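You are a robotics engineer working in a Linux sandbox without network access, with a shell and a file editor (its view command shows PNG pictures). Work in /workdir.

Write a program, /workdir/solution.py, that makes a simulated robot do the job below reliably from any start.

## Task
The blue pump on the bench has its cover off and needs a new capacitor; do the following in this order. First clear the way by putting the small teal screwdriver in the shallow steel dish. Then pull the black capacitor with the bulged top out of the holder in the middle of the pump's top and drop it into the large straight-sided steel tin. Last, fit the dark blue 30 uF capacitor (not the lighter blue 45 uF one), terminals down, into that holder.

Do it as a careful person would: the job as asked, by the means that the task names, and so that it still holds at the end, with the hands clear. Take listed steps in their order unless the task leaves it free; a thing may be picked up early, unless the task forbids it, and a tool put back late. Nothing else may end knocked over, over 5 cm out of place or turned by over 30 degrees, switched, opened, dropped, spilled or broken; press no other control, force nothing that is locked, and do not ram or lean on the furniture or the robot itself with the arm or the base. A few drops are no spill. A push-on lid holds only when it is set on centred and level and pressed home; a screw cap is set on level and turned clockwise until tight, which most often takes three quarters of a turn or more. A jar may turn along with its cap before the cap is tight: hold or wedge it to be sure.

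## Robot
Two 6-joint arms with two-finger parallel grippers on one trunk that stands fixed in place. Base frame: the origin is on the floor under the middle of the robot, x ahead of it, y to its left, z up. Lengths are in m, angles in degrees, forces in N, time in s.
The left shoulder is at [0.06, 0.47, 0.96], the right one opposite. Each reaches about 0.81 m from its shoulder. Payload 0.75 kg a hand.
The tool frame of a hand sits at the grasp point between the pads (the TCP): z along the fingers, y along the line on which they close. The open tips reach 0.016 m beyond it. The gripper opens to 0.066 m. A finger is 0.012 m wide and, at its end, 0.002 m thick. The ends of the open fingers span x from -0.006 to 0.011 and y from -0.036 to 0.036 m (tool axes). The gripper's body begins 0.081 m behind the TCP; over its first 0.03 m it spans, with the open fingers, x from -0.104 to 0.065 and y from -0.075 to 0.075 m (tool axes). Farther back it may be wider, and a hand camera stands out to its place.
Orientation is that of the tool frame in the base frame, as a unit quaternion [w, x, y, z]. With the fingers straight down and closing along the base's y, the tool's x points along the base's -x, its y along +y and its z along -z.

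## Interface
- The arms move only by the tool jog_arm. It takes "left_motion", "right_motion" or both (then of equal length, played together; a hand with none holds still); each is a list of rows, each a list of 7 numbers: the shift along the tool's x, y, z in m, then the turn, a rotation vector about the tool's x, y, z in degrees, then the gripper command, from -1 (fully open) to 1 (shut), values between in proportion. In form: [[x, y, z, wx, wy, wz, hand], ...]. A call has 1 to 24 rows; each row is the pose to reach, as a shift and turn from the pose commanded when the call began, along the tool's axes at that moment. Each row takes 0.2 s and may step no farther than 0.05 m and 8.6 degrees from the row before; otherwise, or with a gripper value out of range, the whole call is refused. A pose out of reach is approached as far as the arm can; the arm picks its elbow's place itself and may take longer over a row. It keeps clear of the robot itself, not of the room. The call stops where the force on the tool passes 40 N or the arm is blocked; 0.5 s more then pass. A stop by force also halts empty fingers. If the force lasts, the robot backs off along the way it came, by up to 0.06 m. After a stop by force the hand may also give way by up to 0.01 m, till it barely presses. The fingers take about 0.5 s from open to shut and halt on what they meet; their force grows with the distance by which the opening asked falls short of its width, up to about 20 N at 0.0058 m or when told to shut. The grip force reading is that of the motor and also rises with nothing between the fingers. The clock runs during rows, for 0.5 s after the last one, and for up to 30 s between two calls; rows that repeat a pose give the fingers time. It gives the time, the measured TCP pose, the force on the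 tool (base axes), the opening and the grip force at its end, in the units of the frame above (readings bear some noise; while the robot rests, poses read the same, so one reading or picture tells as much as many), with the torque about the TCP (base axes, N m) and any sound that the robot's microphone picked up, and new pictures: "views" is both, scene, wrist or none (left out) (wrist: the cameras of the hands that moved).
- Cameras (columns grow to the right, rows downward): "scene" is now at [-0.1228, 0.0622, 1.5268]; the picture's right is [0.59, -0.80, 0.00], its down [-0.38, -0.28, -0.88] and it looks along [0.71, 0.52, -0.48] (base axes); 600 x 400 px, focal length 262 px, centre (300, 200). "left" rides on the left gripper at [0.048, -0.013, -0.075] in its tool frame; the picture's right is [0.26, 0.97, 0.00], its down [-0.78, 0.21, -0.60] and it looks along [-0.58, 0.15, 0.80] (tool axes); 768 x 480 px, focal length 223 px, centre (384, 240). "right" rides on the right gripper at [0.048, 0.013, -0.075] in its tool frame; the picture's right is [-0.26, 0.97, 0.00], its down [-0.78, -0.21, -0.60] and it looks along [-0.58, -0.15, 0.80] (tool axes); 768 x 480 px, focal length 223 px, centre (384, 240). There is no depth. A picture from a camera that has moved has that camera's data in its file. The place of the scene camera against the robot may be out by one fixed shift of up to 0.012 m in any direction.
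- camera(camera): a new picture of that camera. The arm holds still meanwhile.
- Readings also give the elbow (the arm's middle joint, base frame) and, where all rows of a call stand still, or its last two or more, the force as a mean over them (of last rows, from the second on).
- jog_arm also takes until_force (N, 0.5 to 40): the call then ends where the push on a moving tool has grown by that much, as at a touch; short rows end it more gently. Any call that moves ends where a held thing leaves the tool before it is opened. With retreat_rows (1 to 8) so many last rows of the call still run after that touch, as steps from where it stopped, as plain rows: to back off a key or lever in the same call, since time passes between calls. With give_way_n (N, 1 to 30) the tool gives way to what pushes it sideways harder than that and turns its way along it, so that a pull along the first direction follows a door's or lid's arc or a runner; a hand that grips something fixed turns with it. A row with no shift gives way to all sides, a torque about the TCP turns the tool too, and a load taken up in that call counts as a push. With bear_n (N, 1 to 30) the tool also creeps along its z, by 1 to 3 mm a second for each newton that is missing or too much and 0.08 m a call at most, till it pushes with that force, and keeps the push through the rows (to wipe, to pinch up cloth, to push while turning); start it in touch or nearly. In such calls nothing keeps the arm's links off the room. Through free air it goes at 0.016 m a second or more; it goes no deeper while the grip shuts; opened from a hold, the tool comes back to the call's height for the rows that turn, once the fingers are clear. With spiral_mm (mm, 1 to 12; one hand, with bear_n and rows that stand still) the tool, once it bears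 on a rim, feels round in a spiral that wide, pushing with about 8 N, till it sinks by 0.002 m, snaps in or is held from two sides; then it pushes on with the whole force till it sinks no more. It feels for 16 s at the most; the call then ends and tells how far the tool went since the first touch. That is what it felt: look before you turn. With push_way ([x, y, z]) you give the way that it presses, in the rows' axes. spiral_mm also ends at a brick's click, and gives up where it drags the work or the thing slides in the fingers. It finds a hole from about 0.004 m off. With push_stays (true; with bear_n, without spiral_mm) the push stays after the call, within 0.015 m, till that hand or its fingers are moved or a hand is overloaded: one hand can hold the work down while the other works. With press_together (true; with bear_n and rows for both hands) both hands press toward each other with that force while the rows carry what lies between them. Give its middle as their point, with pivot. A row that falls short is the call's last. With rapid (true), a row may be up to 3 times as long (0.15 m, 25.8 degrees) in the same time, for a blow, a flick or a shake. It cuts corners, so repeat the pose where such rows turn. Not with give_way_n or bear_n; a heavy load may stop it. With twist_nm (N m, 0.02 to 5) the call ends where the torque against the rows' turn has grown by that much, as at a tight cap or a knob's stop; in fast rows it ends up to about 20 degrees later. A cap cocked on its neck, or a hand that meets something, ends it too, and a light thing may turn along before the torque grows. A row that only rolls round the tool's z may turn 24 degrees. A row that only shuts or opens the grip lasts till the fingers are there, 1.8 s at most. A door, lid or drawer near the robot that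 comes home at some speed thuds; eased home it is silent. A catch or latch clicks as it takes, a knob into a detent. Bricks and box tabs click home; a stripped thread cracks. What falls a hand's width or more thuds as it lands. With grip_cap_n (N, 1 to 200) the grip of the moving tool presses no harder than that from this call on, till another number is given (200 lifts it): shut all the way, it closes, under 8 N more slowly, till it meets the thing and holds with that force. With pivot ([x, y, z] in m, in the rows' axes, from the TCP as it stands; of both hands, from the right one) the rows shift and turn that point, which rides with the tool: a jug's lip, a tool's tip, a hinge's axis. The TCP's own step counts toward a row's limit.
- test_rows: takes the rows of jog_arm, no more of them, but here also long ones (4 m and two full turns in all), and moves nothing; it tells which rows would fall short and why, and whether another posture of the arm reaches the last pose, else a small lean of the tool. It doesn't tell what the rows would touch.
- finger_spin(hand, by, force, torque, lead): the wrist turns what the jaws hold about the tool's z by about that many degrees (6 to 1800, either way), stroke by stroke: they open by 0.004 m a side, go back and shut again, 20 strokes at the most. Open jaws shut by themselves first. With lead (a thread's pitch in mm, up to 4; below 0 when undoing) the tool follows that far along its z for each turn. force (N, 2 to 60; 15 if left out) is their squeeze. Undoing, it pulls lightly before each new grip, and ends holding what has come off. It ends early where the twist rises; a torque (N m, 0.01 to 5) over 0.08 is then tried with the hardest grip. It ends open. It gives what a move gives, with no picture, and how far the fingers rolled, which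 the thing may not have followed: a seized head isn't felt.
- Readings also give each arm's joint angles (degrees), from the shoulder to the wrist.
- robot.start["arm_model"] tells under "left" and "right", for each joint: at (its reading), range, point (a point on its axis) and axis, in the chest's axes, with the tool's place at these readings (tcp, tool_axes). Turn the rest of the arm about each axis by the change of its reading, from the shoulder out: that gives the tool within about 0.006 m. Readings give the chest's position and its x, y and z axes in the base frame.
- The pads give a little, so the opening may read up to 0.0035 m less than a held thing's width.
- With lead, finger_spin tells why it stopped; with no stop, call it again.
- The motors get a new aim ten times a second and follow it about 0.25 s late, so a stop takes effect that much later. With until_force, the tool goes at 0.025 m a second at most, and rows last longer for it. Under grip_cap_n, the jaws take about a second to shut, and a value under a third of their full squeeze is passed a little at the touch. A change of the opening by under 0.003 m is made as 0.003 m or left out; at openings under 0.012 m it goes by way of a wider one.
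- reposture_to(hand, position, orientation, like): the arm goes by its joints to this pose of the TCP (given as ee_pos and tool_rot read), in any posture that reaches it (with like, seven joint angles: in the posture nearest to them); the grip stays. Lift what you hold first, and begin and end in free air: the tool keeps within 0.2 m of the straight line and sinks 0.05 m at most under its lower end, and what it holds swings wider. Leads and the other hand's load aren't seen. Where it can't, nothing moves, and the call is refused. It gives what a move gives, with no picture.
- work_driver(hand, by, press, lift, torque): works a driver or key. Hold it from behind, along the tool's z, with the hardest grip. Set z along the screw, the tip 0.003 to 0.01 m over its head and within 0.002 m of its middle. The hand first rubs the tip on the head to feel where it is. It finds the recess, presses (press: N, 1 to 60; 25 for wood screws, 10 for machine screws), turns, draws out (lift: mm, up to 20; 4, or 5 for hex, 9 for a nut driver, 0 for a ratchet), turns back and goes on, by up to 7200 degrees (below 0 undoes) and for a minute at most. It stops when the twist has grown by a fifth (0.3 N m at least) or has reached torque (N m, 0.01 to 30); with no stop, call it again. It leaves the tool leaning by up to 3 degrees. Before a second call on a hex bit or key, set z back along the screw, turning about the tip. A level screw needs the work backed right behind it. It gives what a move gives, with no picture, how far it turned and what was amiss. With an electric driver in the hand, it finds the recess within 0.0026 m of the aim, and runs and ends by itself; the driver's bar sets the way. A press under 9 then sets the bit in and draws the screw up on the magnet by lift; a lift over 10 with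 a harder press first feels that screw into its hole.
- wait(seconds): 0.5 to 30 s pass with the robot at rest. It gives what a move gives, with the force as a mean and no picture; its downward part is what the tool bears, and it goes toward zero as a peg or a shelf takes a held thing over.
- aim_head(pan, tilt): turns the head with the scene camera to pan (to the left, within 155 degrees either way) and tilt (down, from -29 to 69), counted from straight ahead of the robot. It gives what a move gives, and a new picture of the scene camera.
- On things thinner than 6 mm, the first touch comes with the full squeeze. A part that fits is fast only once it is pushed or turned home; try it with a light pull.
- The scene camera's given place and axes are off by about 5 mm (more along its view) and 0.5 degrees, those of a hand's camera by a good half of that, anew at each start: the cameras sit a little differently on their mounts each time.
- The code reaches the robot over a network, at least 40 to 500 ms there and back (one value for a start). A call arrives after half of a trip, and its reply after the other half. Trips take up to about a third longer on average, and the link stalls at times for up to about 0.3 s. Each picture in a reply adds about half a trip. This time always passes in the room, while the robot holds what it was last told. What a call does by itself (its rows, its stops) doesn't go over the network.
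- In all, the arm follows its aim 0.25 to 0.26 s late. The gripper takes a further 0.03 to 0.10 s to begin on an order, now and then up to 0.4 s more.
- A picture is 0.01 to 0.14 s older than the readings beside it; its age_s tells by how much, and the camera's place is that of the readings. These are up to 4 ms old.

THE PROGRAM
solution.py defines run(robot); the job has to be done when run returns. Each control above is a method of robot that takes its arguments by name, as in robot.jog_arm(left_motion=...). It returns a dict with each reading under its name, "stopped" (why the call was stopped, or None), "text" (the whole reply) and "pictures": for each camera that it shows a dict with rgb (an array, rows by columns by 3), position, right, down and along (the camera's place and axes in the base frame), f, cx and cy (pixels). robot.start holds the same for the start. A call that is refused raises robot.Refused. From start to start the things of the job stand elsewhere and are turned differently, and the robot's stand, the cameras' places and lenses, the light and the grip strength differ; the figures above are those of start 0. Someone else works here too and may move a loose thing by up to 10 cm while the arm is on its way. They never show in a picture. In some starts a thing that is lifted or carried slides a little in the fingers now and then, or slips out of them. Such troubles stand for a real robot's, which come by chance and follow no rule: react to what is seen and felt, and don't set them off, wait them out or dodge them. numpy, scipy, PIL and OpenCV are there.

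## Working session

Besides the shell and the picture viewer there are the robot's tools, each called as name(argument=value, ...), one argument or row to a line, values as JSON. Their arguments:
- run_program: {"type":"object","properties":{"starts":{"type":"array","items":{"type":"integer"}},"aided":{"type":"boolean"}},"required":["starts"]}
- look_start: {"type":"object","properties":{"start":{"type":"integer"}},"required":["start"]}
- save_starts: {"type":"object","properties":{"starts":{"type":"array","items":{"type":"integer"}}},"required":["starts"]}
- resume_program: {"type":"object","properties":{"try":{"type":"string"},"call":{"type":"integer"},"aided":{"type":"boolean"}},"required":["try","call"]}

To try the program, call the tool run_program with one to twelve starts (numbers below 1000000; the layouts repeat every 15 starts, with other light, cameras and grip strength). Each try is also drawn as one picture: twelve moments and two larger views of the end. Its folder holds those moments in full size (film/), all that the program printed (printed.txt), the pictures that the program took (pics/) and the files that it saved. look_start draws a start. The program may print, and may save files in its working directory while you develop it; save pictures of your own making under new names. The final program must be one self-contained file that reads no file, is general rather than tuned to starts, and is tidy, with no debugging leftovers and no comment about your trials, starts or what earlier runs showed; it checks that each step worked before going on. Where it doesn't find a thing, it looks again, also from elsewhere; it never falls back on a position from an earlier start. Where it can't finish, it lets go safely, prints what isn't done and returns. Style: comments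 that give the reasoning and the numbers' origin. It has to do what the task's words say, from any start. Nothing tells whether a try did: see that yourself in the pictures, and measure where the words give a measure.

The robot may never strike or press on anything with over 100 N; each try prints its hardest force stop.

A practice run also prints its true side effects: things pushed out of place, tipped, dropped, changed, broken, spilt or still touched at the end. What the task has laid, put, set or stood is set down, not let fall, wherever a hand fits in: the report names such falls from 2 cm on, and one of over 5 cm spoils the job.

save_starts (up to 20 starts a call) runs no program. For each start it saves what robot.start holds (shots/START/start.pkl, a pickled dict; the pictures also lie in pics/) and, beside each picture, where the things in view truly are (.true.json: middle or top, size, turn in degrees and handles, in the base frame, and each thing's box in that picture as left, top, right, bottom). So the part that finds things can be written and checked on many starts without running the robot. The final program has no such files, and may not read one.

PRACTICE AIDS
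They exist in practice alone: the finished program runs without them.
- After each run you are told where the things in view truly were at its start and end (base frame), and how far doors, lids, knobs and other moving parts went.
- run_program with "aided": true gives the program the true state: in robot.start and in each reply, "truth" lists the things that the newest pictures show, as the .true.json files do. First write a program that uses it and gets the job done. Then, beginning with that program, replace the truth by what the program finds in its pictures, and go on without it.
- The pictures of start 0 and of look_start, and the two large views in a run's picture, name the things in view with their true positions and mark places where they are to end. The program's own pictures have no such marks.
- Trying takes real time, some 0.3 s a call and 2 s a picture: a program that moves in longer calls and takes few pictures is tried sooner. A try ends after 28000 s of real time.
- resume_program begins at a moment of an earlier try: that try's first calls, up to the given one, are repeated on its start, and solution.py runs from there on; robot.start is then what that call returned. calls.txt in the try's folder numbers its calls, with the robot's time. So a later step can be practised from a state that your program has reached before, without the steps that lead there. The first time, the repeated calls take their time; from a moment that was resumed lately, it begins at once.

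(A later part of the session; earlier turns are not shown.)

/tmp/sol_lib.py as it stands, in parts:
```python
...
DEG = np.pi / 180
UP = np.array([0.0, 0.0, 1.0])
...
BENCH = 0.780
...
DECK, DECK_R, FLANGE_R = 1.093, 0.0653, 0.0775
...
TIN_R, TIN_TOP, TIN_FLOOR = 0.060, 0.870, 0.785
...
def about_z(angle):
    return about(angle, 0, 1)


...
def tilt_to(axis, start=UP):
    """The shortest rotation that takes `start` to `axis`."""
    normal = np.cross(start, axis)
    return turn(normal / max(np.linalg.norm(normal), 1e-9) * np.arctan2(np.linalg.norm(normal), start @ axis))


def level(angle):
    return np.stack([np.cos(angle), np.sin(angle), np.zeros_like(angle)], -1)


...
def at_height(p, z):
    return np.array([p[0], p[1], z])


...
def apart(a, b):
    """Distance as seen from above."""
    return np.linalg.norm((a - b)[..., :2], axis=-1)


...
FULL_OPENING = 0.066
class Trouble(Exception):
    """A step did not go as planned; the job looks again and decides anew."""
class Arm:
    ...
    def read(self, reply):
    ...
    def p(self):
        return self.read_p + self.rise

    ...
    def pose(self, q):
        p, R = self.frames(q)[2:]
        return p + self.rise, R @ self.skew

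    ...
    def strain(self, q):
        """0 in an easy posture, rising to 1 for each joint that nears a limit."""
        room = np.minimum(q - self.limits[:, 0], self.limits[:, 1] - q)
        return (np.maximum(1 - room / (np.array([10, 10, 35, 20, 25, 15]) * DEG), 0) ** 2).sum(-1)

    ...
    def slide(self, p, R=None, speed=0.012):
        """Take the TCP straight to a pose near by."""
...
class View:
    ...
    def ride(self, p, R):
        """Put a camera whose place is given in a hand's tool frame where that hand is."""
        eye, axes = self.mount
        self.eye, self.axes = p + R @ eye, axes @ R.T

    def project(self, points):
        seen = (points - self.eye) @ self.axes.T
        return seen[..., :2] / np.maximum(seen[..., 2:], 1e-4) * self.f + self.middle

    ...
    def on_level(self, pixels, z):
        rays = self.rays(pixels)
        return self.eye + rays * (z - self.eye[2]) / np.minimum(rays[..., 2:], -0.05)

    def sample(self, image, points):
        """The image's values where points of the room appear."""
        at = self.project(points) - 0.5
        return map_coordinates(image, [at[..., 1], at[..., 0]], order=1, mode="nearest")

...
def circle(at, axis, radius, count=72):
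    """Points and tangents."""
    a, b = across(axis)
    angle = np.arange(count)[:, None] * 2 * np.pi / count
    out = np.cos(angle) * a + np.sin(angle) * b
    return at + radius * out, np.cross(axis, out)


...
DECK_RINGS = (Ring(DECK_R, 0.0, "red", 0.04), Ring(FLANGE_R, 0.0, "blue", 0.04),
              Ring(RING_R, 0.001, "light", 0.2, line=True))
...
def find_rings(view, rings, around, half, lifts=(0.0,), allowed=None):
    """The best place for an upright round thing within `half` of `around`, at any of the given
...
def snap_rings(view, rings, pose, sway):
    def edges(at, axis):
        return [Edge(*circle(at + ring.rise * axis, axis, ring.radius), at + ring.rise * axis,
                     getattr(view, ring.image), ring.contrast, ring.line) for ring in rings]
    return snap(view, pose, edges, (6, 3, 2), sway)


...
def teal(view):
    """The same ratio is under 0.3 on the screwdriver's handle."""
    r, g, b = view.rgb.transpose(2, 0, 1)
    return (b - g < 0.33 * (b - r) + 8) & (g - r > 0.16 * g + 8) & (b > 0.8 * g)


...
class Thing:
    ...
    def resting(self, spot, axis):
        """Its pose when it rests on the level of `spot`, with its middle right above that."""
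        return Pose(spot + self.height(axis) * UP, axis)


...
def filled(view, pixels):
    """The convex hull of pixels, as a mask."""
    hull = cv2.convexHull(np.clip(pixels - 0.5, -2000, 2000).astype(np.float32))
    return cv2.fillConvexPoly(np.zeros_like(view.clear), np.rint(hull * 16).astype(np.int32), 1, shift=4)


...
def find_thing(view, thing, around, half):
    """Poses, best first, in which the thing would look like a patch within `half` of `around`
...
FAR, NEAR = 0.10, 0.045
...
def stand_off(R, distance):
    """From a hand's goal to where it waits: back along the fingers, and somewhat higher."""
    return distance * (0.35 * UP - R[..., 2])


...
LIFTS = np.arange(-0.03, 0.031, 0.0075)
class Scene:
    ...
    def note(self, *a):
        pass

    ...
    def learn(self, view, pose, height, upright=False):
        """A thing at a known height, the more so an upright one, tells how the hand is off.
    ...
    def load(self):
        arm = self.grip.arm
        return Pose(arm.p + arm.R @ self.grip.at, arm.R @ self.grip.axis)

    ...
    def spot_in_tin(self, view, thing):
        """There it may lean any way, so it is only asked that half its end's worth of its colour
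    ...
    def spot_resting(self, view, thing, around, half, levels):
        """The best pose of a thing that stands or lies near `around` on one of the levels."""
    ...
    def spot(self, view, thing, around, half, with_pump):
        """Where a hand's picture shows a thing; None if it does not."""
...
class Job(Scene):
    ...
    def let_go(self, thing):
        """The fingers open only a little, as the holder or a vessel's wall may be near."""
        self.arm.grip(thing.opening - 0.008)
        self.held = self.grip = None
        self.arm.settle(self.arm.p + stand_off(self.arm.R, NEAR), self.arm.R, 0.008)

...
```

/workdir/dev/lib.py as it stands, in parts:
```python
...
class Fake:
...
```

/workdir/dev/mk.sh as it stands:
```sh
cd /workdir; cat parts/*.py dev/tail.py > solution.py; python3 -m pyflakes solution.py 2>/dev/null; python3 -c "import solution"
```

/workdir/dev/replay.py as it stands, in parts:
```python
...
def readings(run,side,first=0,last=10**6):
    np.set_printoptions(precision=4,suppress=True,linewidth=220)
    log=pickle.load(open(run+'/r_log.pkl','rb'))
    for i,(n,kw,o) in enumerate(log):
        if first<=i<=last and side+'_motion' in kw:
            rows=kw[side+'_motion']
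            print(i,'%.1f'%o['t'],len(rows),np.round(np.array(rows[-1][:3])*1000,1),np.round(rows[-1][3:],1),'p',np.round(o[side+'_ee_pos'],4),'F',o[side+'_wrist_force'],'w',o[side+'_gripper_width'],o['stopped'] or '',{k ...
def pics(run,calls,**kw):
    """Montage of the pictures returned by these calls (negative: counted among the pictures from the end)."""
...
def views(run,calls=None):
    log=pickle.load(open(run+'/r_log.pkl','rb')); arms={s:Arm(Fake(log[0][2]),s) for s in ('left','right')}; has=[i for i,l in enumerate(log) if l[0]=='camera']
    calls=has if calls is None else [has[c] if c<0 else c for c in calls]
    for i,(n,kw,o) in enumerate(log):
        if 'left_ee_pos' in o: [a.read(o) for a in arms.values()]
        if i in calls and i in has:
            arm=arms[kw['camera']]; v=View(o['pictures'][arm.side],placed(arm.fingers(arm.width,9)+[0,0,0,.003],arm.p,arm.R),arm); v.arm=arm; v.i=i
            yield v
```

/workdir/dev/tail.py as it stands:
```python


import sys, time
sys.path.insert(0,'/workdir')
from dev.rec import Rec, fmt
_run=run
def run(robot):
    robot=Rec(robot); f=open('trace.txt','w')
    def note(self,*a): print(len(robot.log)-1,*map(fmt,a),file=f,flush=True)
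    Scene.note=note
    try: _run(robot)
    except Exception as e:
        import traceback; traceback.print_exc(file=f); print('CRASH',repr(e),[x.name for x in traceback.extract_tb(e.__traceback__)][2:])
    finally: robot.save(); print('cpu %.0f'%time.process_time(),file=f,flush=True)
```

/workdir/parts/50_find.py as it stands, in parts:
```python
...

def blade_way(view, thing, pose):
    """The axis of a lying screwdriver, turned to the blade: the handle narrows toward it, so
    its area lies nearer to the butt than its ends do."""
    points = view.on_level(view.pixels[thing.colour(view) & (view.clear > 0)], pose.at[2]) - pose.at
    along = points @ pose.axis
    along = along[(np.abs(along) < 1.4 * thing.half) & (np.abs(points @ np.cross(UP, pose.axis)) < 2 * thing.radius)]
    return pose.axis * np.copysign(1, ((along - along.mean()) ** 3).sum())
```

View /workdir/pics/m.png

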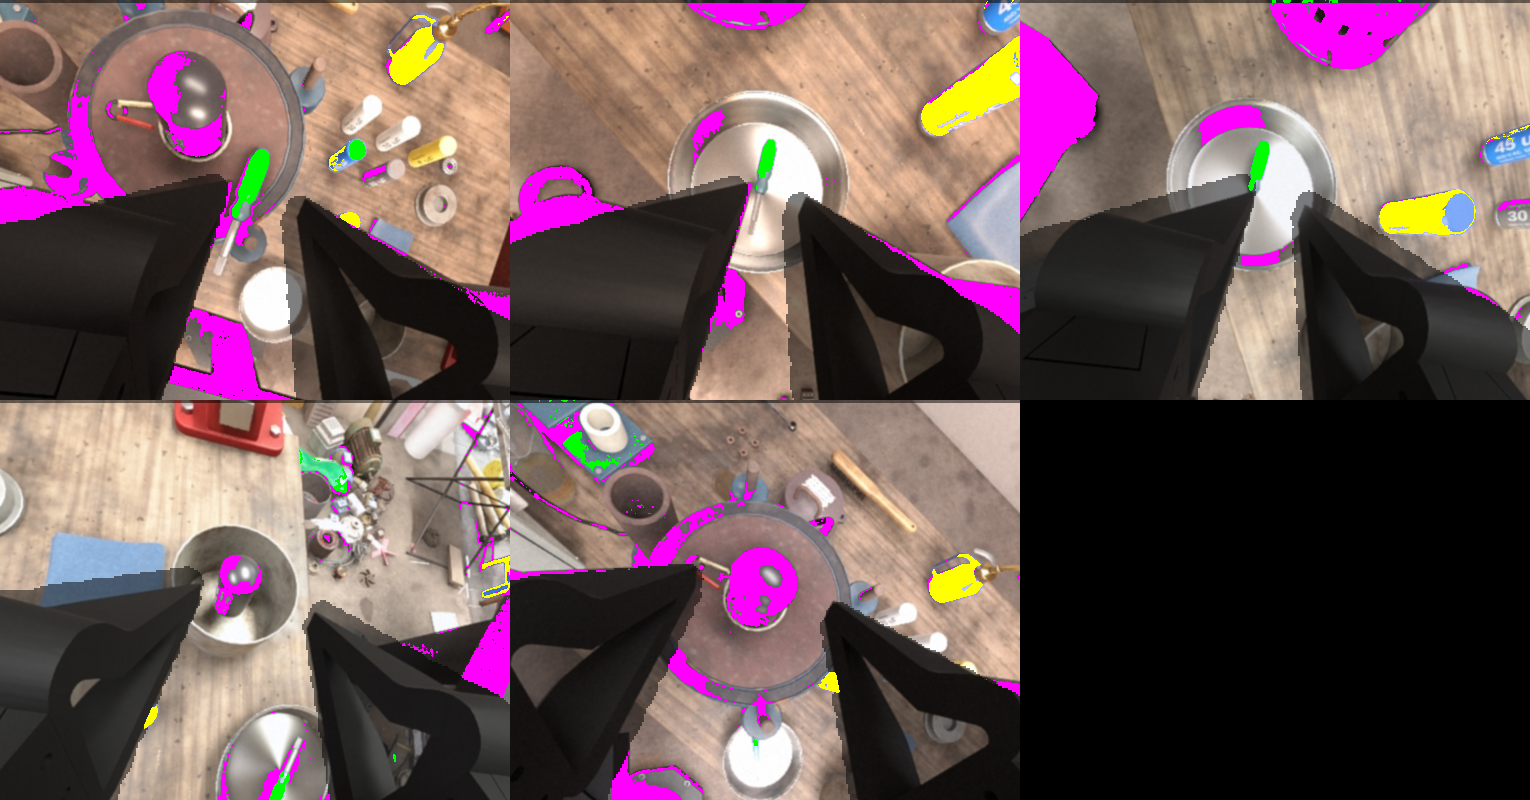

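```bash
cd /workdir && cat > dev/t17.py <<'E'
from dev.replay import *
import json
def gains(pic):
    a=np.array(pic['rgb'],float)[-70:].reshape(-1,3); a=a[a.sum(1)<np.percentile(a.sum(1),70)]; m=a.mean(0); return m[1]/m
def logs(pats=('runs/00[78]_*','runs/01[0245]_*')):
    for d in sorted(sum((glob.glob(p) for p in pats),[])):
        if os.path.exists(d+'/r_log.pkl'):
            k=int(d.split('start')[1])%15
            yield d,pickle.load(open(d+'/r_log.pkl','rb')),{t['name']:t for t in json.load(open(f'shots/{k}/pics/000_scene.true.json'))['things']}
if __name__=='__main__':
  ims=[]
  for d,log,T in logs():
    st=log[0][2]; D=at_height(T['bulged capacitor']['centre'],DECK); G={s:gains(st['pictures'][s]) for s in ('left','right','scene')}
    vs=[v for v in views(d) if apart(v.arm.p,D)<.16 and v.arm.width>.025 and 1.1<v.arm.p[2]<1.2]
    if not vs: continue
    v=vs[0]; g=G[v.arm.side]; own=gains(log[v.i][2]['pictures'][v.arm.side])
    rough=find_rings(v,DECK_RINGS,D,.06,LIFTS); dk=snap_rings(v,DECK_RINGS,rough,2*DEG); yaw=(T['bulged capacitor']['yaw']-130)*DEG
    F=tilt_to(dk.axis)@about_z(np.array(yaw)); pts=lambda L:dk.at+np.array(L)@F.T
    col=lambda L,g:np.median([v.sample(v.rgb[...,c],pts(L)) for c in range(3)],1)*g
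    L={'butt':[[x,-.049,.0068] for x in np.linspace(-.025,-.005,9)],'neck':[[x,-.049,.0068] for x in np.linspace(-.046,-.038,9)],'deck':[[x,.045,0] for x in np.linspace(0,.03,9)]}
    f=lambda c:'%3d %5.2f %5.2f'%(c[1],(c[1]-c[0])/(c.sum()+30),(c[2]-c[1])/(c.sum()+30))
    print(d[5:].ljust(12),g[[0,2]],own[[0,2]],G['scene'][[0,2]],*[f(col(l,1))+' >'+f(col(l,g))[3:]+' |' for l in L.values()])
E
python3 -m dev.t17
```

```text
Traceback (most recent call last):
  File "/workdir/dev/t17.py", line 14, in <module>
    vs=[v for v in views(d) if apart(v.arm.p,D)<.16 and v.arm.width>.025 and 1.1<v.arm.p[2]<1.2]
                   ~~~~~^^^
  File "/workdir/dev/replay.py", line 52, in views
    arm=arms[kw['camera']]; v=View(o['pictures'][arm.side],placed(arm.fingers(arm.width,9)+[0,0,0,.003],arm.p,arm.R),arm); v.arm=arm; v.i=i
        ~~~~^^^^^^^^^^^^^^
KeyError: 'scene'
```

```bash
cd /workdir && sed -i "s/if l\[0\]=='camera'\]/if l[0]=='camera' and l[1]['camera']!='scene']/" dev/replay.py && python3 -m dev.t17
```

```text
007_start2   [0.92 1.03] [0.95 1.  ] [0.97 1.  ] 229  0.18  0.03 >  0.19  0.04 | 236  0.09  0.02 >  0.11  0.03 | 149 -0.06 -0.00 > -0.03  0.01 |
007_start5   [0.83 1.08] [0.92 1.06] [0.99 1.12] 226  0.15  0.03 >  0.18  0.07 | 202  0.09  0.03 >  0.14  0.05 | 142 -0.06 -0.02 >  0.01  0.01 |
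008_start1   [0.9  1.09] [0.93 1.05] [1.   0.93] 196  0.16  0.03 >  0.18  0.07 | 195  0.10  0.02 >  0.12  0.06 | 123 -0.06 -0.02 > -0.03  0.01 |
008_start14  [0.87 1.09] [0.89 1.05] [1.   0.99] 187  0.17  0.04 >  0.19  0.08 | 179  0.10  0.03 >  0.13  0.06 |  98 -0.06 -0.01 > -0.02  0.01 |
008_start19  [0.9  1.08] [0.93 1.05] [0.84 1.04] 212  0.17  0.04 >  0.19  0.07 | 208  0.09  0.03 >  0.12  0.06 | 128 -0.07 -0.02 > -0.03  0.01 |
008_start30  [0.75 1.21] [0.81 1.18] [0.92 1.16] 170  0.15  0.02 >  0.20  0.10 | 188  0.02 -0.00 >  0.10  0.06 | 103 -0.11 -0.04 > -0.01  0.02 |
008_start33  [0.99 1.  ] [1.   0.96] [1.   0.99] 175  0.21  0.08 >  0.21  0.07 | 171  0.14  0.06 >  0.14  0.06 | 116 -0.03  0.01 > -0.03  0.01 |
008_start38  [0.82 1.08] [0.87 1.07] [0.82 1.07] 185  0.16  0.05 >  0.20  0.08 | 178  0.09  0.03 >  0.14  0.06 | 116 -0.08 -0.01 > -0.01  0.01 |
008_start42  [0.95 1.02] [0.97 0.98] [1.05 0.94] 243  0.15  0.02 >  0.16  0.02 | 239  0.10  0.02 >  0.11  0.03 | 122 -0.03  0.01 > -0.01  0.01 |
008_start51  [0.87 1.05] [0.89 1.02] [0.95 0.97] 194  0.10  0.01 >  0.13  0.03 | 195  0.04  0.01 >  0.08  0.02 | 134 -0.07 -0.01 > -0.03  0.01 |
010_start5   [0.83 1.08] [0.95 1.03] [0.99 1.12] 221  0.12  0.02 >  0.17  0.05 | 230  0.03  0.01 >  0.09  0.04 | 115 -0.06 -0.01 >  0.00  0.01 |
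010_start9   [0.83 1.16] [0.85 1.12] [0.92 1.05] 225  0.14  0.02 >  0.17  0.08 | 168  0.06  0.01 >  0.11  0.06 | 128 -0.10 -0.03 > -0.03  0.01 |
012_start5   [0.83 1.08] [0.96 1.03] [0.99 1.12] 215  0.14  0.03 >  0.18  0.06 | 181  0.07  0.02 >  0.12  0.05 | 141 -0.06 -0.02 >  0.00  0.01 |
012_start7   [0.83 1.05] [0.9  1.03] [0.8  1.07] 187  0.18  0.05 >  0.21  0.07 | 148  0.11  0.04 >  0.15  0.06 | 119 -0.08 -0.01 > -0.02 -0.00 |
012_start9   [0.83 1.16] [0.84 1.12] [0.92 1.05] 193  0.13  0.02 >  0.16  0.08 | 167  0.06  0.00 >  0.11  0.06 | 114 -0.10 -0.03 > -0.03  0.01 |
015_start9   [0.83 1.16] [0.84 1.13] [0.92 1.05] 198  0.14  0.02 >  0.17  0.08 | 156  0.06  0.00 >  0.11  0.05 | 117 -0.10 -0.03 > -0.03  0.01 |
```

```bash
cd /workdir && python3 - <<'E'
from dev.ed import sub
sub('40','''        self.arm = arm
        if arm:
            self.mount = (self.eye - arm.read_p) @ arm.read_R, self.axes @ arm.read_R
            self.ride(arm.p, arm.R)
        self.f, self.middle = picture["f"], np.array([picture["cx"], picture["cy"]])
        self.rgb = cv2.GaussianBlur(np.asarray(picture["rgb"], np.float32), (0, 0), 0.7)
''','''        self.f, self.middle = picture["f"], np.array([picture["cx"], picture["cy"]])
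        self.rgb = cv2.GaussianBlur(np.asarray(picture["rgb"], np.float32), (0, 0), 0.7)
        self.arm = arm
        if arm:
            self.mount = (self.eye - arm.read_p) @ arm.read_R, self.axes @ arm.read_R
            self.ride(arm.p, arm.R)
            # The grey fingers fill most of the lowest rows, and so give the colour cast away.
            low = self.rgb[-70:].reshape(-1, 3)
            grey = low[low.sum(1) <= np.percentile(low.sum(1), 70)].mean(0) + 1
            self.rgb *= grey.mean() / grey
''')
sub('50','''    """The same ratio is under 0.3 on the screwdriver's handle."""
    r, g, b = view.rgb.transpose(2, 0, 1)
    return (b - g < 0.33 * (b - r) + 8) & (g - r > 0.16 * g + 8) & (b > 0.8 * g)
''','''    """The same ratio is 0.2 to 0.35 on the screwdriver's handle, and 0.5 on the pump's paint."""
    r, g, b = view.rgb.transpose(2, 0, 1)
    return (b - g < 0.42 * (b - r)) & (view.teal > 0.055) & (b > 0.9 * g)
''')
sub('50','''    """Far darker than the bench, and no warmer in tone than the black fingers: shadows on wood,
    and the tin's inside, are warmer."""
    neutral = np.median(view.red[view.clear == 0])
    return (view.light < np.percentile(view.light[view.clear > 0], 65) - 0.45) & (view.red < neutral + 0.015)
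''','''    """Darker than the bench, and without a tone: shadows on wood, and the tin's inside, are warm."""
    return (view.light < np.percentile(view.light[view.clear > 0], 65) - 0.35) & (np.abs(view.red + 0.015) < 0.035)
''')
E
cat > dev/t18.py <<'E'
from dev.t17 import *
job=None; ims=[]
for d,log,T in logs():
    job=Job(Fake(log[0][2])); D=at_height(T['bulged capacitor']['centre'],DECK); yaw=np.array((T['bulged capacitor']['yaw']-130)*DEG); out=[]
    vs=[v for v in views(d) if apart(v.arm.p,D)<.2 and v.arm.width>.025 and 1.1<v.arm.p[2]<1.3][:4]
    for v in vs:
        rough=find_rings(v,DECK_RINGS,D,.06,LIFTS); dk=snap_rings(v,DECK_RINGS,rough,2*DEG)
        at=job.learn(v,dk,DECK,True); P=find_thing(v,job.driver,at,.09)
        if not P: out.append('none'); continue
        p=P[0]; points = v.on_level(v.pixels[teal(v) & (v.clear > 0)], p.at[2]) - p.at
        al=points@-level(yaw); al=al[(np.abs(al)<1.4*.0245)&(np.abs(points@np.cross(UP,p.axis))<.0136)]
        out.append('%.2f/%.2f %.2f s%.2f %s'%(rough.fit,dk.fit,p.fit,((al-al.mean())**3).mean()/al.std()**3,((p.at-at)@about_z(yaw)*1e3)[:2].round()))
    print(d[5:].ljust(12),' | '.join(out))
E
python3 -m dev.t18 2>&1 | grep -v Warn
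```

```text
007_start2   none | none | none | none
007_start5   none | none | none | none
008_start1   none | none | none | none
008_start14  none | none | none | none
008_start19  none | none | none | none
008_start30  none | none | none | none
008_start33  none | none | none | none
008_start38  none | none | none | none
008_start42  none | none | none | none
008_start51  none | none | none | none
010_start5   0.61/0.64 0.44 s0.11 [19.  2.] | 0.60/0.72 0.77 s0.14 [49. -6.] | 0.55/0.73 0.69 s0.18 [33. -5.] | 0.43/0.65 0.35 s0.13 [19. -4.]
010_start9   0.53/0.65 0.44 s0.02 [ 51. -17.] | 0.55/0.72 0.44 s0.26 [39.  6.] | 0.53/0.72 0.70 s0.07 [22.  4.] | 0.52/0.68 0.89 s0.09 [11. -0.]
012_start5   0.61/0.67 0.29 s-0.04 [70. 51.] | 0.64/0.74 0.06 s0.96 [-33.  76.] | 0.60/0.73 0.55 s0.25 [-44.  42.] | none
012_start7   none | none | none | none
012_start9   none | none | none | none
014_start2   none | 0.60/0.70 0.81 s0.02 [-31. -47.]
014_start7   none | 0.58/0.76 0.89 s0.05 [-28. -38.]
014_start9   0.53/0.65 0.75 s0.04 [-19. -80.] | 0.58/0.76 0.84 s0.07 [-30. -52.]
015_start9   none | none | none | none
```

```bash
cd /workdir && python3 - <<'E'
s=open('dev/t18.py').read()
s=s.replace("vs=[v for v in views(d) if apart(v.arm.p,D)<.2 and v.arm.width>.025 and 1.1<v.arm.p[2]<1.3][:4]","vs=itertools.islice((v for v in views(d) if apart(v.arm.p,D)<.2 and v.arm.width>.025 and 1.1<v.arm.p[2]<1.3),4)").replace("job=None","import itertools; job=None")
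open('dev/t18.py','w').write(s)
E
python3 -m dev.t18 2>&1 | grep -v Warn
```

```text
007_start2   0.59/0.68 0.88 s0.01 [-26. -49.] | 0.56/0.69 0.79 s0.16 [-24. -47.] | 0.54/0.70 0.90 s0.03 [-26. -48.] | 0.45/0.66 0.91 s0.04 [-25. -49.]
007_start5   0.65/0.67 0.89 s0.00 [-24. -49.] | 0.66/0.72 0.91 s-0.02 [-24. -49.] | 0.51/0.66 0.88 s-0.02 [-24. -49.] | 0.60/0.70 0.90 s-0.04 [-24. -49.]
008_start1   0.54/0.65 0.87 s0.03 [-25. -49.] | 0.53/0.68 0.91 s0.03 [-26. -49.] | 0.49/0.66 0.88 s-0.02 [-24. -49.] | 0.50/0.66 0.90 s0.04 [-25. -49.]
008_start14  0.54/0.62 0.85 s-0.01 [-25. -50.] | 0.52/0.62 0.90 s0.00 [-25. -49.] | 0.36/0.55 0.85 s-0.14 [-23. -50.] | 0.51/0.66 0.90 s-0.01 [-24. -49.]
008_start19  0.54/0.68 0.87 s-0.04 [-26. -49.] | 0.58/0.70 0.89 s-0.02 [-26. -49.] | 0.53/0.67 0.90 s0.00 [-26. -48.] | 0.51/0.66 0.91 s-0.01 [-25. -49.]
008_start30  0.62/0.72 0.86 s0.01 [-27. -47.] | 0.65/0.73 0.90 s-0.03 [-27. -48.] | 0.52/0.69 0.89 s-0.03 [-26. -48.] | 0.53/0.67 0.90 s-0.02 [-27. -48.]
008_start33  0.50/0.66 0.84 s0.05 [-23. -50.] | 0.53/0.66 0.90 s0.05 [-25. -50.] | 0.42/0.65 0.88 s-0.02 [-24. -49.] | 0.51/0.65 0.90 s0.07 [-24. -49.]
008_start38  0.60/0.71 0.88 s-0.02 [-24. -50.] | 0.64/0.72 0.89 s-0.05 [-24. -50.] | 0.49/0.63 0.88 s-0.04 [-24. -49.] | 0.57/0.70 0.91 s-0.05 [-24. -50.]
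008_start42  0.51/0.63 0.86 s0.01 [-25. -49.] | 0.57/0.65 0.81 s0.11 [-24. -49.] | 0.47/0.66 0.91 s0.02 [-25. -49.] | 0.51/0.65 0.82 s0.16 [-24. -48.]
008_start51  0.57/0.63 0.86 s0.01 [-26. -49.] | 0.52/0.62 0.84 s0.09 [-25. -48.] | 0.47/0.65 0.89 s0.02 [-26. -48.] | 0.47/0.58 0.85 s0.15 [-25. -48.]
010_start5   0.61/0.64 0.87 s0.03 [-24. -49.] | 0.62/0.73 0.92 s0.15 [-26. -48.] | 0.58/0.73 0.93 s0.24 [-26. -48.] | 0.43/0.64 0.92 s0.21 [-25. -49.]
010_start9   0.53/0.65 0.85 s-0.00 [-24. -50.] | 0.61/0.72 0.87 s0.03 [-23. -49.] | 0.58/0.71 0.89 s0.04 [-24. -49.] | 0.53/0.68 0.92 s0.03 [-24. -49.]
012_start5   0.61/0.67 0.86 s0.02 [-24. -49.] | 0.67/0.75 0.88 s0.05 [-25. -48.] | 0.61/0.74 0.92 s0.07 [-25. -48.] | 0.47/0.70 0.93 s0.05 [-25. -49.]
012_start7   0.49/0.64 0.83 s-0.00 [-22. -50.] | 0.60/0.74 0.90 s0.08 [-24. -49.] | 0.60/0.72 0.90 s0.13 [-23. -49.] | 0.45/0.65 0.90 s0.15 [-23. -50.]
012_start9   0.54/0.65 0.85 s0.00 [-24. -50.] | 0.63/0.75 0.89 s0.06 [-23. -49.] | 0.58/0.72 0.91 s0.10 [-24. -49.] | 0.49/0.69 0.91 s0.10 [-24. -49.]
014_start2   0.55/0.66 0.87 s0.01 [-26. -49.] | 0.59/0.71 0.85 s0.02 [-25. -48.]
014_start7   0.53/0.67 0.89 s0.03 [-23. -50.] | 0.62/0.77 0.88 s0.05 [-23. -49.]
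014_start9   0.53/0.65 0.85 s0.02 [-23. -50.] | 0.62/0.75 0.87 s0.06 [-23. -49.]
015_start9   0.53/0.65 0.85 s-0.01 [-24. -50.] | 0.61/0.73 0.86 s0.05 [-23. -49.] | 0.57/0.72 0.91 s0.06 [-24. -49.] | 0.46/0.67 0.91 s0.06 [-24. -49.]
```

```bash
cd /workdir && python3 - <<'E'
from dev.ed import sub
s=open('parts/50_find.py').read(); i=s.index('def blade_way')
s=s[:i]+'''def blade_way(view, pose):
    """Above 0 if a lying screwdriver's axis points to its blade: on that side the handle has its
    waist, and so less of its colour."""
    along, beside = np.linspace(0.008, 0.02, 9)[:, None, None], np.linspace(-0.008, 0.008, 17)[:, None]
    shares = []
    for way in (-1, 1):
        points = pose.at + way * along * pose.axis + beside * np.cross(UP, pose.axis)
        shares.append(np.maximum(view.sample(view.teal, points), 0).mean())
    return (shares[0] - shares[1]) / (sum(shares) + 1e-6)
'''
open('parts/50_find.py','w').write(s)
s=open('dev/t18.py').read()
s=s.replace("out.append('%.2f/%.2f %.2f s%.2f %s'%(rough.fit,dk.fit,p.fit,((al-al.mean())**3).mean()/al.std()**3,((p.at-at)@about_z(yaw)*1e3)[:2].round()))","out.append('%.2f'%(blade_way(v,p)*np.sign(p.axis@-level(yaw))))")
s=s.replace("print(d[5:].ljust(12),' | '.join(out))","print(d[5:],*out,end=' | ')")
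open('dev/t18.py','w').write(s)
E
python3 -m dev.t18 2>&1 | grep -v Warn
```

```text
007_start2 0.27 0.26 0.30 0.31 | 007_start5 0.28 0.28 0.29 0.32 | 008_start1 0.26 0.27 0.30 0.31 | 008_start14 0.24 0.26 0.27 0.30 | 008_start19 0.27 0.29 0.31 0.33 | 008_start30 0.31 0.31 0.32 0.34 | 008_start33 0.27 0.29 0.31 0.32 | 008_start38 0.30 0.29 0.31 0.32 | 008_start42 0.23 0.21 0.24 0.26 | 008_start51 0.21 0.24 0.25 0.26 | 010_start5 0.31 0.32 0.35 0.30 | 010_start9 0.26 0.32 0.34 0.32 | 012_start5 0.30 0.31 0.31 0.29 | 012_start7 0.26 0.32 0.34 0.31 | 012_start9 0.26 0.31 0.34 0.33 | 014_start2 0.27 0.32 | 014_start7 0.30 0.31 | 014_start9 0.25 0.32 | 015_start9 0.25 0.33 0.32 0.31 | 
```

```bash
cd /workdir && python3 - <<'E'
from dev.ed import sub
sub('50','''    """Above 0 if a lying screwdriver's axis points to its blade: on that side the handle has its
    waist, and so less of its colour."""
    along, beside = np.linspace(0.008, 0.02, 9)[:, None, None], np.linspace(-0.008, 0.008, 17)[:, None]
    shares = []
    for way in (-1, 1):
        points = pose.at + way * along * pose.axis + beside * np.cross(UP, pose.axis)
        shares.append(np.maximum(view.sample(view.teal, points), 0).mean())
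    return (shares[0] - shares[1]) / (sum(shares) + 1e-6)
''','''    """The axis of a lying screwdriver, turned to the blade: on that side the handle has its waist,
    and so about 40 % less of its colour."""
    along, beside = np.linspace(0.008, 0.02, 9)[:, None, None], np.linspace(-0.008, 0.008, 17)[:, None]

    def colour(way):
        return np.maximum(view.sample(view.teal, pose.at + along * way + beside * np.cross(UP, way)), 0).sum()
    return min(pose.axis, -pose.axis, key=colour)
''')
sub('70','blade_way(view, thing, pose)','blade_way(view, pose)')
sub('70','''    def spot_in_tin(self, view, thing):
        """There it may lean any way, so it is only asked that half its end's worth of its colour
        shows in the tin's mouth."""
        mouth = filled(view, view.project(circle(self.tin.at, UP, TIN_R - 0.006)[0]))
        radius = thing.radius * view.f / np.linalg.norm(self.tin.at - 0.03 * UP - view.eye)
        share = (thing.colour(view) & mouth & view.clear).sum() / (np.pi * radius ** 2)
        self.note("in tin", share)
        return thing.resting(at_height(self.tin.at, TIN_FLOOR), UP) if share > 0.5 else None
''','''    def spot_in_vessel(self, view, thing):
        """There it may lean any way and be half hidden, so it is only asked that a seventh of its
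        side's worth of its colour shows in the vessel's mouth."""
        vessel = thing.vessel
        floor = at_height(vessel.at, vessel.floor)
        mouth = filled(view, view.project(circle(vessel.at, UP, vessel.radius - 0.008)[0]))
        side = 4 * thing.radius * thing.half * (view.f / np.linalg.norm(floor + thing.radius * UP - view.eye)) ** 2
        share = (thing.colour(view) & mouth & view.clear).sum() / side
        self.note("in vessel", thing.name, share)
        return thing.resting(floor, level(self.yaw) if thing.blade else UP) if share > 1 / 7 else None
''')
sub('70','''        if not pose and thing is self.old and self.tin.at is not None and apart(around, self.tin.at) < half:
            pose = self.spot_in_tin(view, thing)
''','''        if not pose and thing.vessel and thing.vessel.at is not None and apart(around, thing.vessel.at) < half:
            pose = self.spot_in_vessel(view, thing)
''')
sub('70','''        poses = sorted(poses, key=lambda pose: -pose.fit)[:3]
''','''        poses = sorted(poses, key=lambda pose: 0.4 * apart(pose.at, around) - pose.fit)[:3]
''')
sub('70','''        pose = max(poses, key=lambda pose: pose.fit, default=None)
        if pose is None or pose.fit < 0.5:''','''        pose = max(poses, key=lambda pose: pose.fit, default=None)
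        if pose is None or pose.fit < (0.6 if thing.blade else 0.5):''')
sub('70','self.spot(view, thing, self.deck, 0.7, with_pump)','self.spot(view, thing, self.deck, 0.55, with_pump)')
sub('70','self.spot_resting(view, thing, self.deck, 0.7, [BENCH])','self.spot_resting(view, thing, self.deck, 0.55, [BENCH])')
sub('70','''        if np.isinf(cost):
            raise''','''        if np.isinf(cost):
            if not self.held:
                self.doubt(thing)
            raise''')
sub('70','''        around = thing.pose.at
        thing.pose = self.spot(view, thing, around, half, with_pump)
        if thing.pose is None:
            thing.doubts.append(around)
            raise Trouble(f"the {thing.name} is not where it was")
''','''        pose = self.spot(view, thing, thing.pose.at, half, with_pump)
        if pose is None:
            self.doubt(thing)
            raise Trouble(f"the {thing.name} is not where it was")
        thing.pose = pose

    def doubt(self, thing):
        thing.doubts.append(thing.pose.at)
        thing.pose = None
''')
sub('70','''        self.let_go(thing)
        arm.slide(arm.p + stand_off(arm.R, FAR - NEAR))
''','''        self.let_go(thing)
        arm.opening = FULL_OPENING
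        arm.slide(arm.p + stand_off(arm.R, FAR - NEAR))
''')
sub('70','''                if q is not None and arm.strain(q) < 0.6:
''','''                if q is not None and arm.strain(q) < 0.6:
                    arm.opening = FULL_OPENING if arm.opening else 0.0
''')
sub('70','''        self.variety = 0.0
''','''        self.variety, thing.doubts = 0.0, []
''')
E
sh dev/mk.sh
```

```text
(no output)
```

run_program(
  starts=[9,7],
)

```text
start 9: the program ran to its end; ended at 139 s after 91 calls; force stops 0; side effects: none; picture: runs/016_start9/film.png
truly, at the start (base frame, m): small screwdriver middle [0.475, 0.221, 1.1], turned 180.0 degrees; nut dish middle [0.369, 0.075, 0.801], turned -165.0 degrees; bulged capacitor middle [0.52, 0.27, 1.094], turned 130.0 degrees; scrap tin middle [0.399, -0.112, 0.825], turned 71.0 degrees; new dark blue thirty microfarad capacitor middle [0.568, 0.01, 0.822], turned -115.0 degrees; vice jaw middle [0.42, -0.505, 0.85], slid to 0.0 (shut 0.0, open 0.08); vice screw bar middle [0.42, -0.58, 0.826], turned to -0.0 degrees (shut 0.0, open 200.0); blue submersible pump middle [0.522, 0.309, 0.947], turned 90.0 degrees; blue pump cord middle [0.569, 0.45, 0.897]
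truly, at the end (base frame, m): small screwdriver middle [0.374, 0.072, 0.801], turned -144.0 degrees; nut dish middle [0.369, 0.075, 0.801], turned -165.0 degrees; bulged capacitor middle [0.409, -0.133, 0.832], turned 81.0 degrees; scrap tin middle [0.399, -0.113, 0.825], turned 71.0 degrees; new dark blue thirty microfarad capacitor middle [0.519, 0.271, 1.091], turned -78.0 degrees; blue pump capacitor holder top [0.52, 0.27, 1.049], turned 90.0 degrees; blue pump plug middle [0.456, 0.65, 0.95], turned 90.0 degrees; vice jaw middle [0.42, -0.505, 0.85], slid to 0.0 (shut 0.0, open 0.08); blue pump cord middle [0.569, 0.45, 0.897]; blue submersible pump middle [0.522, 0.309, 0.947], turned 90.0 degrees; vice screw bar middle [0.42, -0.58, 0.826], turned to -0.0 degrees (shut 0.0, open 200.0)
truly, parts that move: vice jaw slides from 0 (shut) to 80 (open) mm: 0 at the start, 0 to 0 on the way, 0 at the end; vice screw bar turns from 0 (shut) to 200 (open) degrees: -0 at the start, -0 to -0 on the way, -0 at the end; blue pump impeller turns from 0 (shut) to 360 (open) degrees: 0 at the start, 0 to 0 on the way, 0 at the end
All three steps are done.

start 7: the program ran to its end; ended at 162 s after 115 calls; force stops 1, the hardest at 46 N; side effects: scrap tin was pushed out of place; picture: runs/016_start7/film.png
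truly, at the start (base frame, m): small screwdriver middle [0.392, 0.705, 1.1], turned -135.0 degrees; nut dish middle [0.428, 0.541, 0.801], turned 135.0 degrees; bulged capacitor middle [0.389, 0.771, 1.094], turned 175.0 degrees; scrap tin middle [0.604, 0.417, 0.825], turned -47.0 degrees; new dark blue thirty microfarad capacitor middle [0.576, 0.675, 0.822], turned -158.0 degrees; blue submersible pump middle [0.363, 0.8, 0.947], turned 135.0 degrees
truly, at the end (base frame, m): small screwdriver middle [0.421, 0.537, 0.801], turned -89.0 degrees; nut dish middle [0.428, 0.541, 0.801], turned 135.0 degrees; bulged capacitor middle [0.59, 0.497, 0.831], turned 29.0 degrees; scrap tin middle [0.598, 0.505, 0.827], turned -39.0 degrees; new dark blue thirty microfarad capacitor middle [0.391, 0.771, 1.091], turned -154.0 degrees; blue submersible pump middle [0.363, 0.8, 0.947], turned 135.0 degrees
truly, parts that move: blue pump impeller turns from 0 (shut) to 360 (open) degrees: 0 at the start, 0 to 0 on the way, 0 at the end; vice jaw slides from 0 (shut) to 80 (open) mm: 0 at the start, 0 to 0 on the way, 0 at the end; vice screw bar turns from 0 (shut) to 200 (open) degrees: -0 at the start, -0 to -0 on the way, -0 at the end; inner race of the new bearing turns from 0 (shut) to 360 (open) degrees: -0 at the start, -0 to -0 on the way, -0 at the end
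Trying again, as the left arm was stopped in row 3 (left hand): the force on the tool passed its limit at 46 N (the readings are from after the stop); the commanded pose is now the measured one.
All three steps are done.
```

```bash
cd /workdir && grep -v -e deck -e 'screwdriver ((' runs/016_start7/trace.txt | cut -c1-170 | sed -n '5,200p'; grep -e foot -e vessel -e slid -e holder runs/016_start9/trace.txt | cut -c1-150
```

```text
5 in vessel screwdriver 0.00
5 plan 0.76 0.46 0.30 left 152.00 True [0.4385 0.5509 0.7920] 0.00 102.00
7 plan 0.87 0.51 0.36 left 156.00 True [0.4385 0.5509 0.7920] 0.00 102.00
17 slid 0.00
17 plan 0.55 0.00 0.55 left 156.00 True [0.4385 0.5509 0.7920] 0.00 102.00
21 dish 0.33 0.76 [0.4170 0.5294 0.8234]
21 plan 0.42 0.00 0.42 left 156.00 True [0.4170 0.5294 0.7920] 0.00 96.00
23 dish 0.48 0.77 [0.4162 0.5389 0.8142]
30 dish 0.66 0.74 [0.4127 0.5300 0.8237]
30 in vessel screwdriver 1.14
30 plan 1.06 0.35 0.71 left 36.00 True [0.6122 0.4184 0.7850] 0.03 -72.00
33 holder bulged capacitor 0.98 [0.0002 0.0023 -0.0049] [-0.0015 -0.0025 1.0000]
33 plan 0.98 0.29 0.70 left 36.00 True [0.6122 0.4184 0.7850] 0.03 -72.00
36 holder bulged capacitor 0.89 [0.0003 0.0015 -0.0049] [-0.0039 -0.0017 1.0000]
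38 holder bulged capacitor 0.80 [0.0005 0.0009 -0.0044] [-0.0080 0.0051 1.0000]
44 load 0.74 [-0.0242 -0.0014 0.0210] [0.8154 -0.0099 -0.5788]
44 slid 0.48
45 plan 0.89 0.00 0.89 left 35.37 True [0.6122 0.4184 0.7850] 0.03 -71.60
50 load 0.75 [-0.0244 -0.0008 0.0227] [0.8126 -0.0038 -0.5828]
50 tin 0.25 0.75 [0.6340 0.3922 0.8682]
50 plan 0.75 0.00 0.75 left 35.65 True [0.6340 0.3922 0.7850] 0.03 -65.85
52 load 0.65 [-0.0242 -0.0007 0.0227] [0.8150 -0.0128 -0.5794]
52 tin 0.51 1.00 [0.6175 0.4105 0.8876]
60 tin 0.34 0.79 [0.6284 0.4231 0.8889]
60 in vessel bulged capacitor 0.39
60 plan 0.51 0.42 0.08 left 32.00 True [0.3830 0.7786 1.0490] 0.00 72.00
65 30 uF capacitor ((0.66 [0.5693 0.6582 0.8225] [0.0000 0.0000 1.0000]) (0.61 [0.5652 0.6794 0.8000] [-0.1736 0.9848 0.0000]))
65 30 uF capacitor ((1.00 [0.5613 0.6845 0.7790] [0.0364 -0.0150 0.9992]) (0.34 [0.5642 0.6774 0.7788] [-0.1867 0.9824 -0.0030]))
65 plan 0.44 0.34 0.11 left 32.00 True [0.3830 0.7786 1.0490] 0.00 24.00
67 trouble the left arm was stopped in row 3 (left hand): the force on the tool passed its limit at 46 N (the readings are from after the stop); the commanded pose is now
68 plan 0.54 0.39 0.16 left 32.00 True [0.3830 0.7786 1.0490] 0.00 108.00
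70 30 uF capacitor ((0.96 [0.5635 0.6851 0.8225] [0.0000 0.0000 1.0000]) (0.79 [0.5627 0.7104 0.8000] [-0.0872 0.9962 0.0000]))
70 30 uF capacitor ((0.94 [0.5635 0.6852 0.8229] [-0.0115 -0.0238 0.9996]) (0.61 [0.5618 0.7175 0.7847] [-0.0961 0.9954 -0.0050]))
70 plan 0.54 0.39 0.14 left 32.00 True [0.3830 0.7786 1.0490] 0.00 72.00
74 30 uF capacitor ((0.92 [0.5635 0.6867 0.8225] [0.0000 0.0000 1.0000]) (0.71 [0.5630 0.7158 0.8000] [0.0000 1.0000 0.0000]))
74 30 uF capacitor ((0.95 [0.5638 0.6842 0.8264] [-0.0134 -0.0004 0.9999]) (0.41 [0.5619 0.7083 0.8036] [0.0052 1.0000 0.0009]))
80 30 uF capacitor ((0.94 [0.5647 0.6852 0.8225] [0.0000 0.0000 1.0000]) (0.66 [0.5668 0.7136 0.8000] [0.0872 0.9962 0.0000]))
80 30 uF capacitor ((0.91 [0.5651 0.6848 0.8240] [-0.0112 0.0163 0.9998]) (0.31 [0.5661 0.7090 0.7977] [0.0763 0.9971 0.0008]))
91 load 0.93 [-0.0263 -0.0014 0.0109] [0.8598 -0.0036 -0.5106]
91 slid -1.28
91 plan 0.30 0.00 0.30 left 30.71 True [0.3830 0.7786 1.0490] 0.00 108.12
95 load 0.84 [-0.0262 -0.0013 0.0119] [0.8593 -0.0103 -0.5113]
95 plan 0.20 0.00 0.20 left 30.76 True [0.3811 0.7786 1.0490] 0.00 102.35
97 load 0.89 [-0.0261 -0.0015 0.0115] [0.8588 0.0032 -0.5123]
99 load 0.94 [-0.0266 -0.0014 0.0113] [0.8586 -0.0036 -0.5126]
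99 foot [-0.6 0.1 15.6] [0.0 -0.7 57.3]
102 load 0.89 [-0.0260 -0.0015 0.0115] [0.8585 0.0028 -0.5128]
102 foot [-1.9 0.6 8.2] [0.9 0.2 57.3]
103 load 0.88 [-0.0259 -0.0014 0.0114] [0.8580 0.0015 -0.5136]
103 foot [-1.7 0.6 8.6] [0.9 -0.1 57.3]
105 load 0.98 [-0.0260 -0.0012 0.0109] [0.8604 -0.0022 -0.5096]
105 foot [5.7 -4.5 -12.3] [-0.1 1.9 57.3]
107 load 0.98 [-0.0262 -0.0013 0.0118] [0.8540 0.0063 -0.5202]
107 foot [2.5 2.3 -34.2] [-1.6 0.1 57.3]
109 load 0.73 [-0.0249 -0.0018 0.0083] [0.8542 -0.0002 -0.5200]
109 foot [2.0 2.8 -45.3] [-1.9 -1.6 57.2]
114 holder 30 uF capacitor 0.98 [0.0019 0.0006 -0.0047] [0.0028 0.0037 1.0000]
cpu 28
5 in vessel screwdriver 0.00
16 slid 0.00
29 in vessel screwdriver 5.05
32 holder bulged capacitor 0.96 [0.0018 0.0006 -0.0051] [-0.0025 0.0056 1.0000]
34 holder bulged capacitor 0.88 [0.0014 0.0005 -0.0047] [0.0020 0.0019 1.0000]
36 holder bulged capacitor 0.88 [0.0011 0.0000 -0.0044] [0.0057 0.0033 1.0000]
41 slid -0.14
52 in vessel bulged capacitor 1.08
64 slid -2.03
73 foot [-0.7 1.0 19.4] [-0.3 -0.1 57.3]
75 foot [1.3 -0.6 6.8] [-0.1 1.2 57.3]
76 foot [1.3 -0.8 6.6] [0.1 1.4 57.3]
78 foot [0.2 0.9 4.9] [1.0 -0.2 57.3]
80 foot [-0.7 0.0 2.4] [0.9 -0.4 57.3]
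82 foot [-0.3 -0.9 -3.7] [0.7 -0.0 57.3]
84 foot [-0.9 0.1 -10.0] [1.3 -1.0 57.3]
86 foot [0.7 -1.5 -47.7] [-1.6 1.4 57.3]
90 holder 30 uF capacitor 0.96 [-0.0013 0.0012 -0.0032] [-0.0029 0.0084 1.0000]
```

```bash
cd /workdir && python3 - <<'E'
from dev.replay import *
readings('runs/016_start7','left',52,70); readings('runs/016_start7','left',96,110)
log=pickle.load(open('runs/016_start7/r_log.pkl','rb'))
for i in (59,61,62,63,64,66,67,68,69,100,101,104,106): print(i,log[i][2].get('left_joint angles'))
pics('runs/016_start7',[52,60,65,70,103,105],cols=3,scale=.7)
E
```

```text
53 82.7 3 [  8.7  10.5 -39.5] [1.1 0.  1.2 1. ] p [0.6159 0.4126 0.9685] F [25.4, 3.2, -3.0] w 0.0385  
54 83.5 1 [ 4.2  1.  -5.8] [0.3 0.2 0.9 1. ] p [0.615  0.4142 0.9746] F [21.0, 3.5, -4.4] w 0.0385  
55 85.6 7 [-75.3  -8.5  59.8] [-0.8 -0.3 -1.2  1. ] p [0.618  0.4158 0.9021] F [4.6, 2.1, 5.8] w 0.0385  
56 86.4 1 [-4.2  3.8  5.9] [-0.7  0.1 -0.1  1. ] p [0.6152 0.4138 0.8943] F [-1.9, -0.4, 2.2] w 0.0385  
57 88.0 4 [0. 0. 0.] [ 0.   0.   0.  -0.6] p [0.6144 0.4125 0.8933] F [-1.5, 0.7, 3.4] w 0.0525  
58 89.7 5 [ 25.3   3.2 -68.1] [ 1.4  0.3  1.9 -0.6] p [0.5986 0.4476 0.9331] F [-0.8, -0.8, -8.1] w 0.0525  
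59 91.5 6 [ 13.1   5.1 -67.5] [ 0.2 -0.1  0.2 -1. ] p [0.5811 0.4877 0.986 ] F [-1.2, -1.1, -7.7] w 0.0655  
61 93.7 2 [ 39.3   4.9 -30.6] [ 0.  -0.  -0.  -0.8] p [0.5817 0.4887 1.0361] F [-3.2, -0.7, -9.2] w 0.0605  
62 98.0 18 [-135.9   -6.8   35.5] [-39.2 -40.1  81.4  -0.8] p [0.5561 0.5415 0.9299] F [-9.5, -1.3, 2.2] w 0.0605  
63 102.2 18 [-51.6  39.9 -23.8] [-53.3  18.2  89.   -0.8] p [0.5848 0.5984 0.9452] F [-21.2, 1.4, 0.1] w 0.0605  
64 103.5 3 [ 11.2  18.7 -10.5] [-5.   6.9 15.4 -0.8] p [0.6001 0.6013 0.9671] F [-4.4, 0.8, 3.5] w 0.0605  
66 106.3 3 [-56.2 -45.6  88.4] [ 7.5  1.4 -0.9 -0.8] p [0.5772 0.6422 0.8985] F [15.0, -1.6, 28.8] w 0.0605  
67 107.5 3 [-25.9  -7.4  12.1] [ 1.5 -0.6 -0.2 -0.8] p [0.5764 0.644  0.8989] F [-6.9, -0.6, 1.4] w 0.0605 stopped in row 3 (left hand): the force on the tool passed its limit at 46 N (the readings are from after the stop); the commanded pose is now the measured one 
68 109.2 5 [ 18.9   5.4 -60.4] [-0.6 -0.2 -1.  -0.8] p [0.5772 0.608  0.9302] F [-2.1, 2.3, -8.3] w 0.0605  
69 110.7 1 [-30.5  -4.9   3.7] [ 2.1 -0.6  0.6 -0.8] p [0.5768 0.5949 0.927 ] F [-17.5, 2.4, 0.5] w 0.0605  
96 137.2 2 [ 2.7 -5.  43.7] [-5.3 -0.7  3.2  1. ] p [0.3831 0.7831 1.1772] F [18.6, 5.4, 7.1] w 0.0352  
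98 138.6 1 [-4.1  0.   3.4] [-0.9 -0.4 -1.9  1. ] p [0.3826 0.784  1.1709] F [18.6, 6.7, 7.1] w 0.0352  
100 139.9 1 [-16.3   4.3  13.4] [ 1.5 -1.1  1.3  1. ] p [0.3813 0.7874 1.1653] F [1.7, -1.2, 4.6] w 0.0352  
101 140.7 1 [ 0.5  2.9 -5.7] [-0.1 -0.   0.1  1. ] p [0.3817 0.7853 1.1635] F [-15.2, -5.7, -11.0] w 0.0352  
104 142.8 2 [-2.7 -0.1  1.7] [ 0.8  0.2 -1.7  1. ] p [0.3825 0.7837 1.1605] F [-13.0, -3.4, -8.3] w 0.0352  
106 147.5 18 [0. 0. 0.] [0. 0. 0. 1.] p [0.3835 0.7846 1.1206] F [2.4, 0.0, 6.3] w 0.0352  {'bear_n': 3}
108 152.2 18 [0. 0. 0.] [0. 0. 0. 1.] p [0.383  0.7863 1.1061] F [2.6, 0.5, 11.5] w 0.0352  {'bear_n': 7}
110 154.1 4 [0. 0. 0.] [ 0.   0.   0.  -0.6] p [0.3837 0.7846 1.1005] F [-3.3, -1.5, 1.9] w 0.0532  
59 [-19.7, 32.2, 0.0, 72.2, 53.2, 82.4, 84.6]
61 [-19.6, 29.9, 0.0, 66.1, 52.1, 86.8, 91.6]
62 [-9.2, 33.6, 0.0, 65.6, 2.4, 83.9, 16.1]
63 [2.0, 38.5, 0.0, 66.6, -48.3, 80.7, -58.5]
64 [3.5, 38.7, 0.0, 66.0, -56.7, 79.8, -71.5]
66 [-0.6, 43.1, 0.0, 72.6, -59.3, 76.2, -63.3]
67 [-0.8, 42.8, 0.0, 72.8, -59.2, 75.9, -63.4]
68 [3.3, 40.9, 0.0, 70.2, -57.5, 82.1, -65.7]
69 [4.5, 41.3, 0.0, 69.7, -56.1, 83.1, -64.1]
100 [-24.2, 2.5, 0.0, 83.8, -54.1, 77.3, -94.5]
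101 [-24.0, 2.8, 0.0, 83.5, -53.8, 78.1, -94.9]
104 [-23.6, 3.3, 0.0, 83.4, -53.8, 78.9, -92.8]
106 [-23.6, 3.5, 0.0, 91.0, -55.8, 74.3, -85.6]
```

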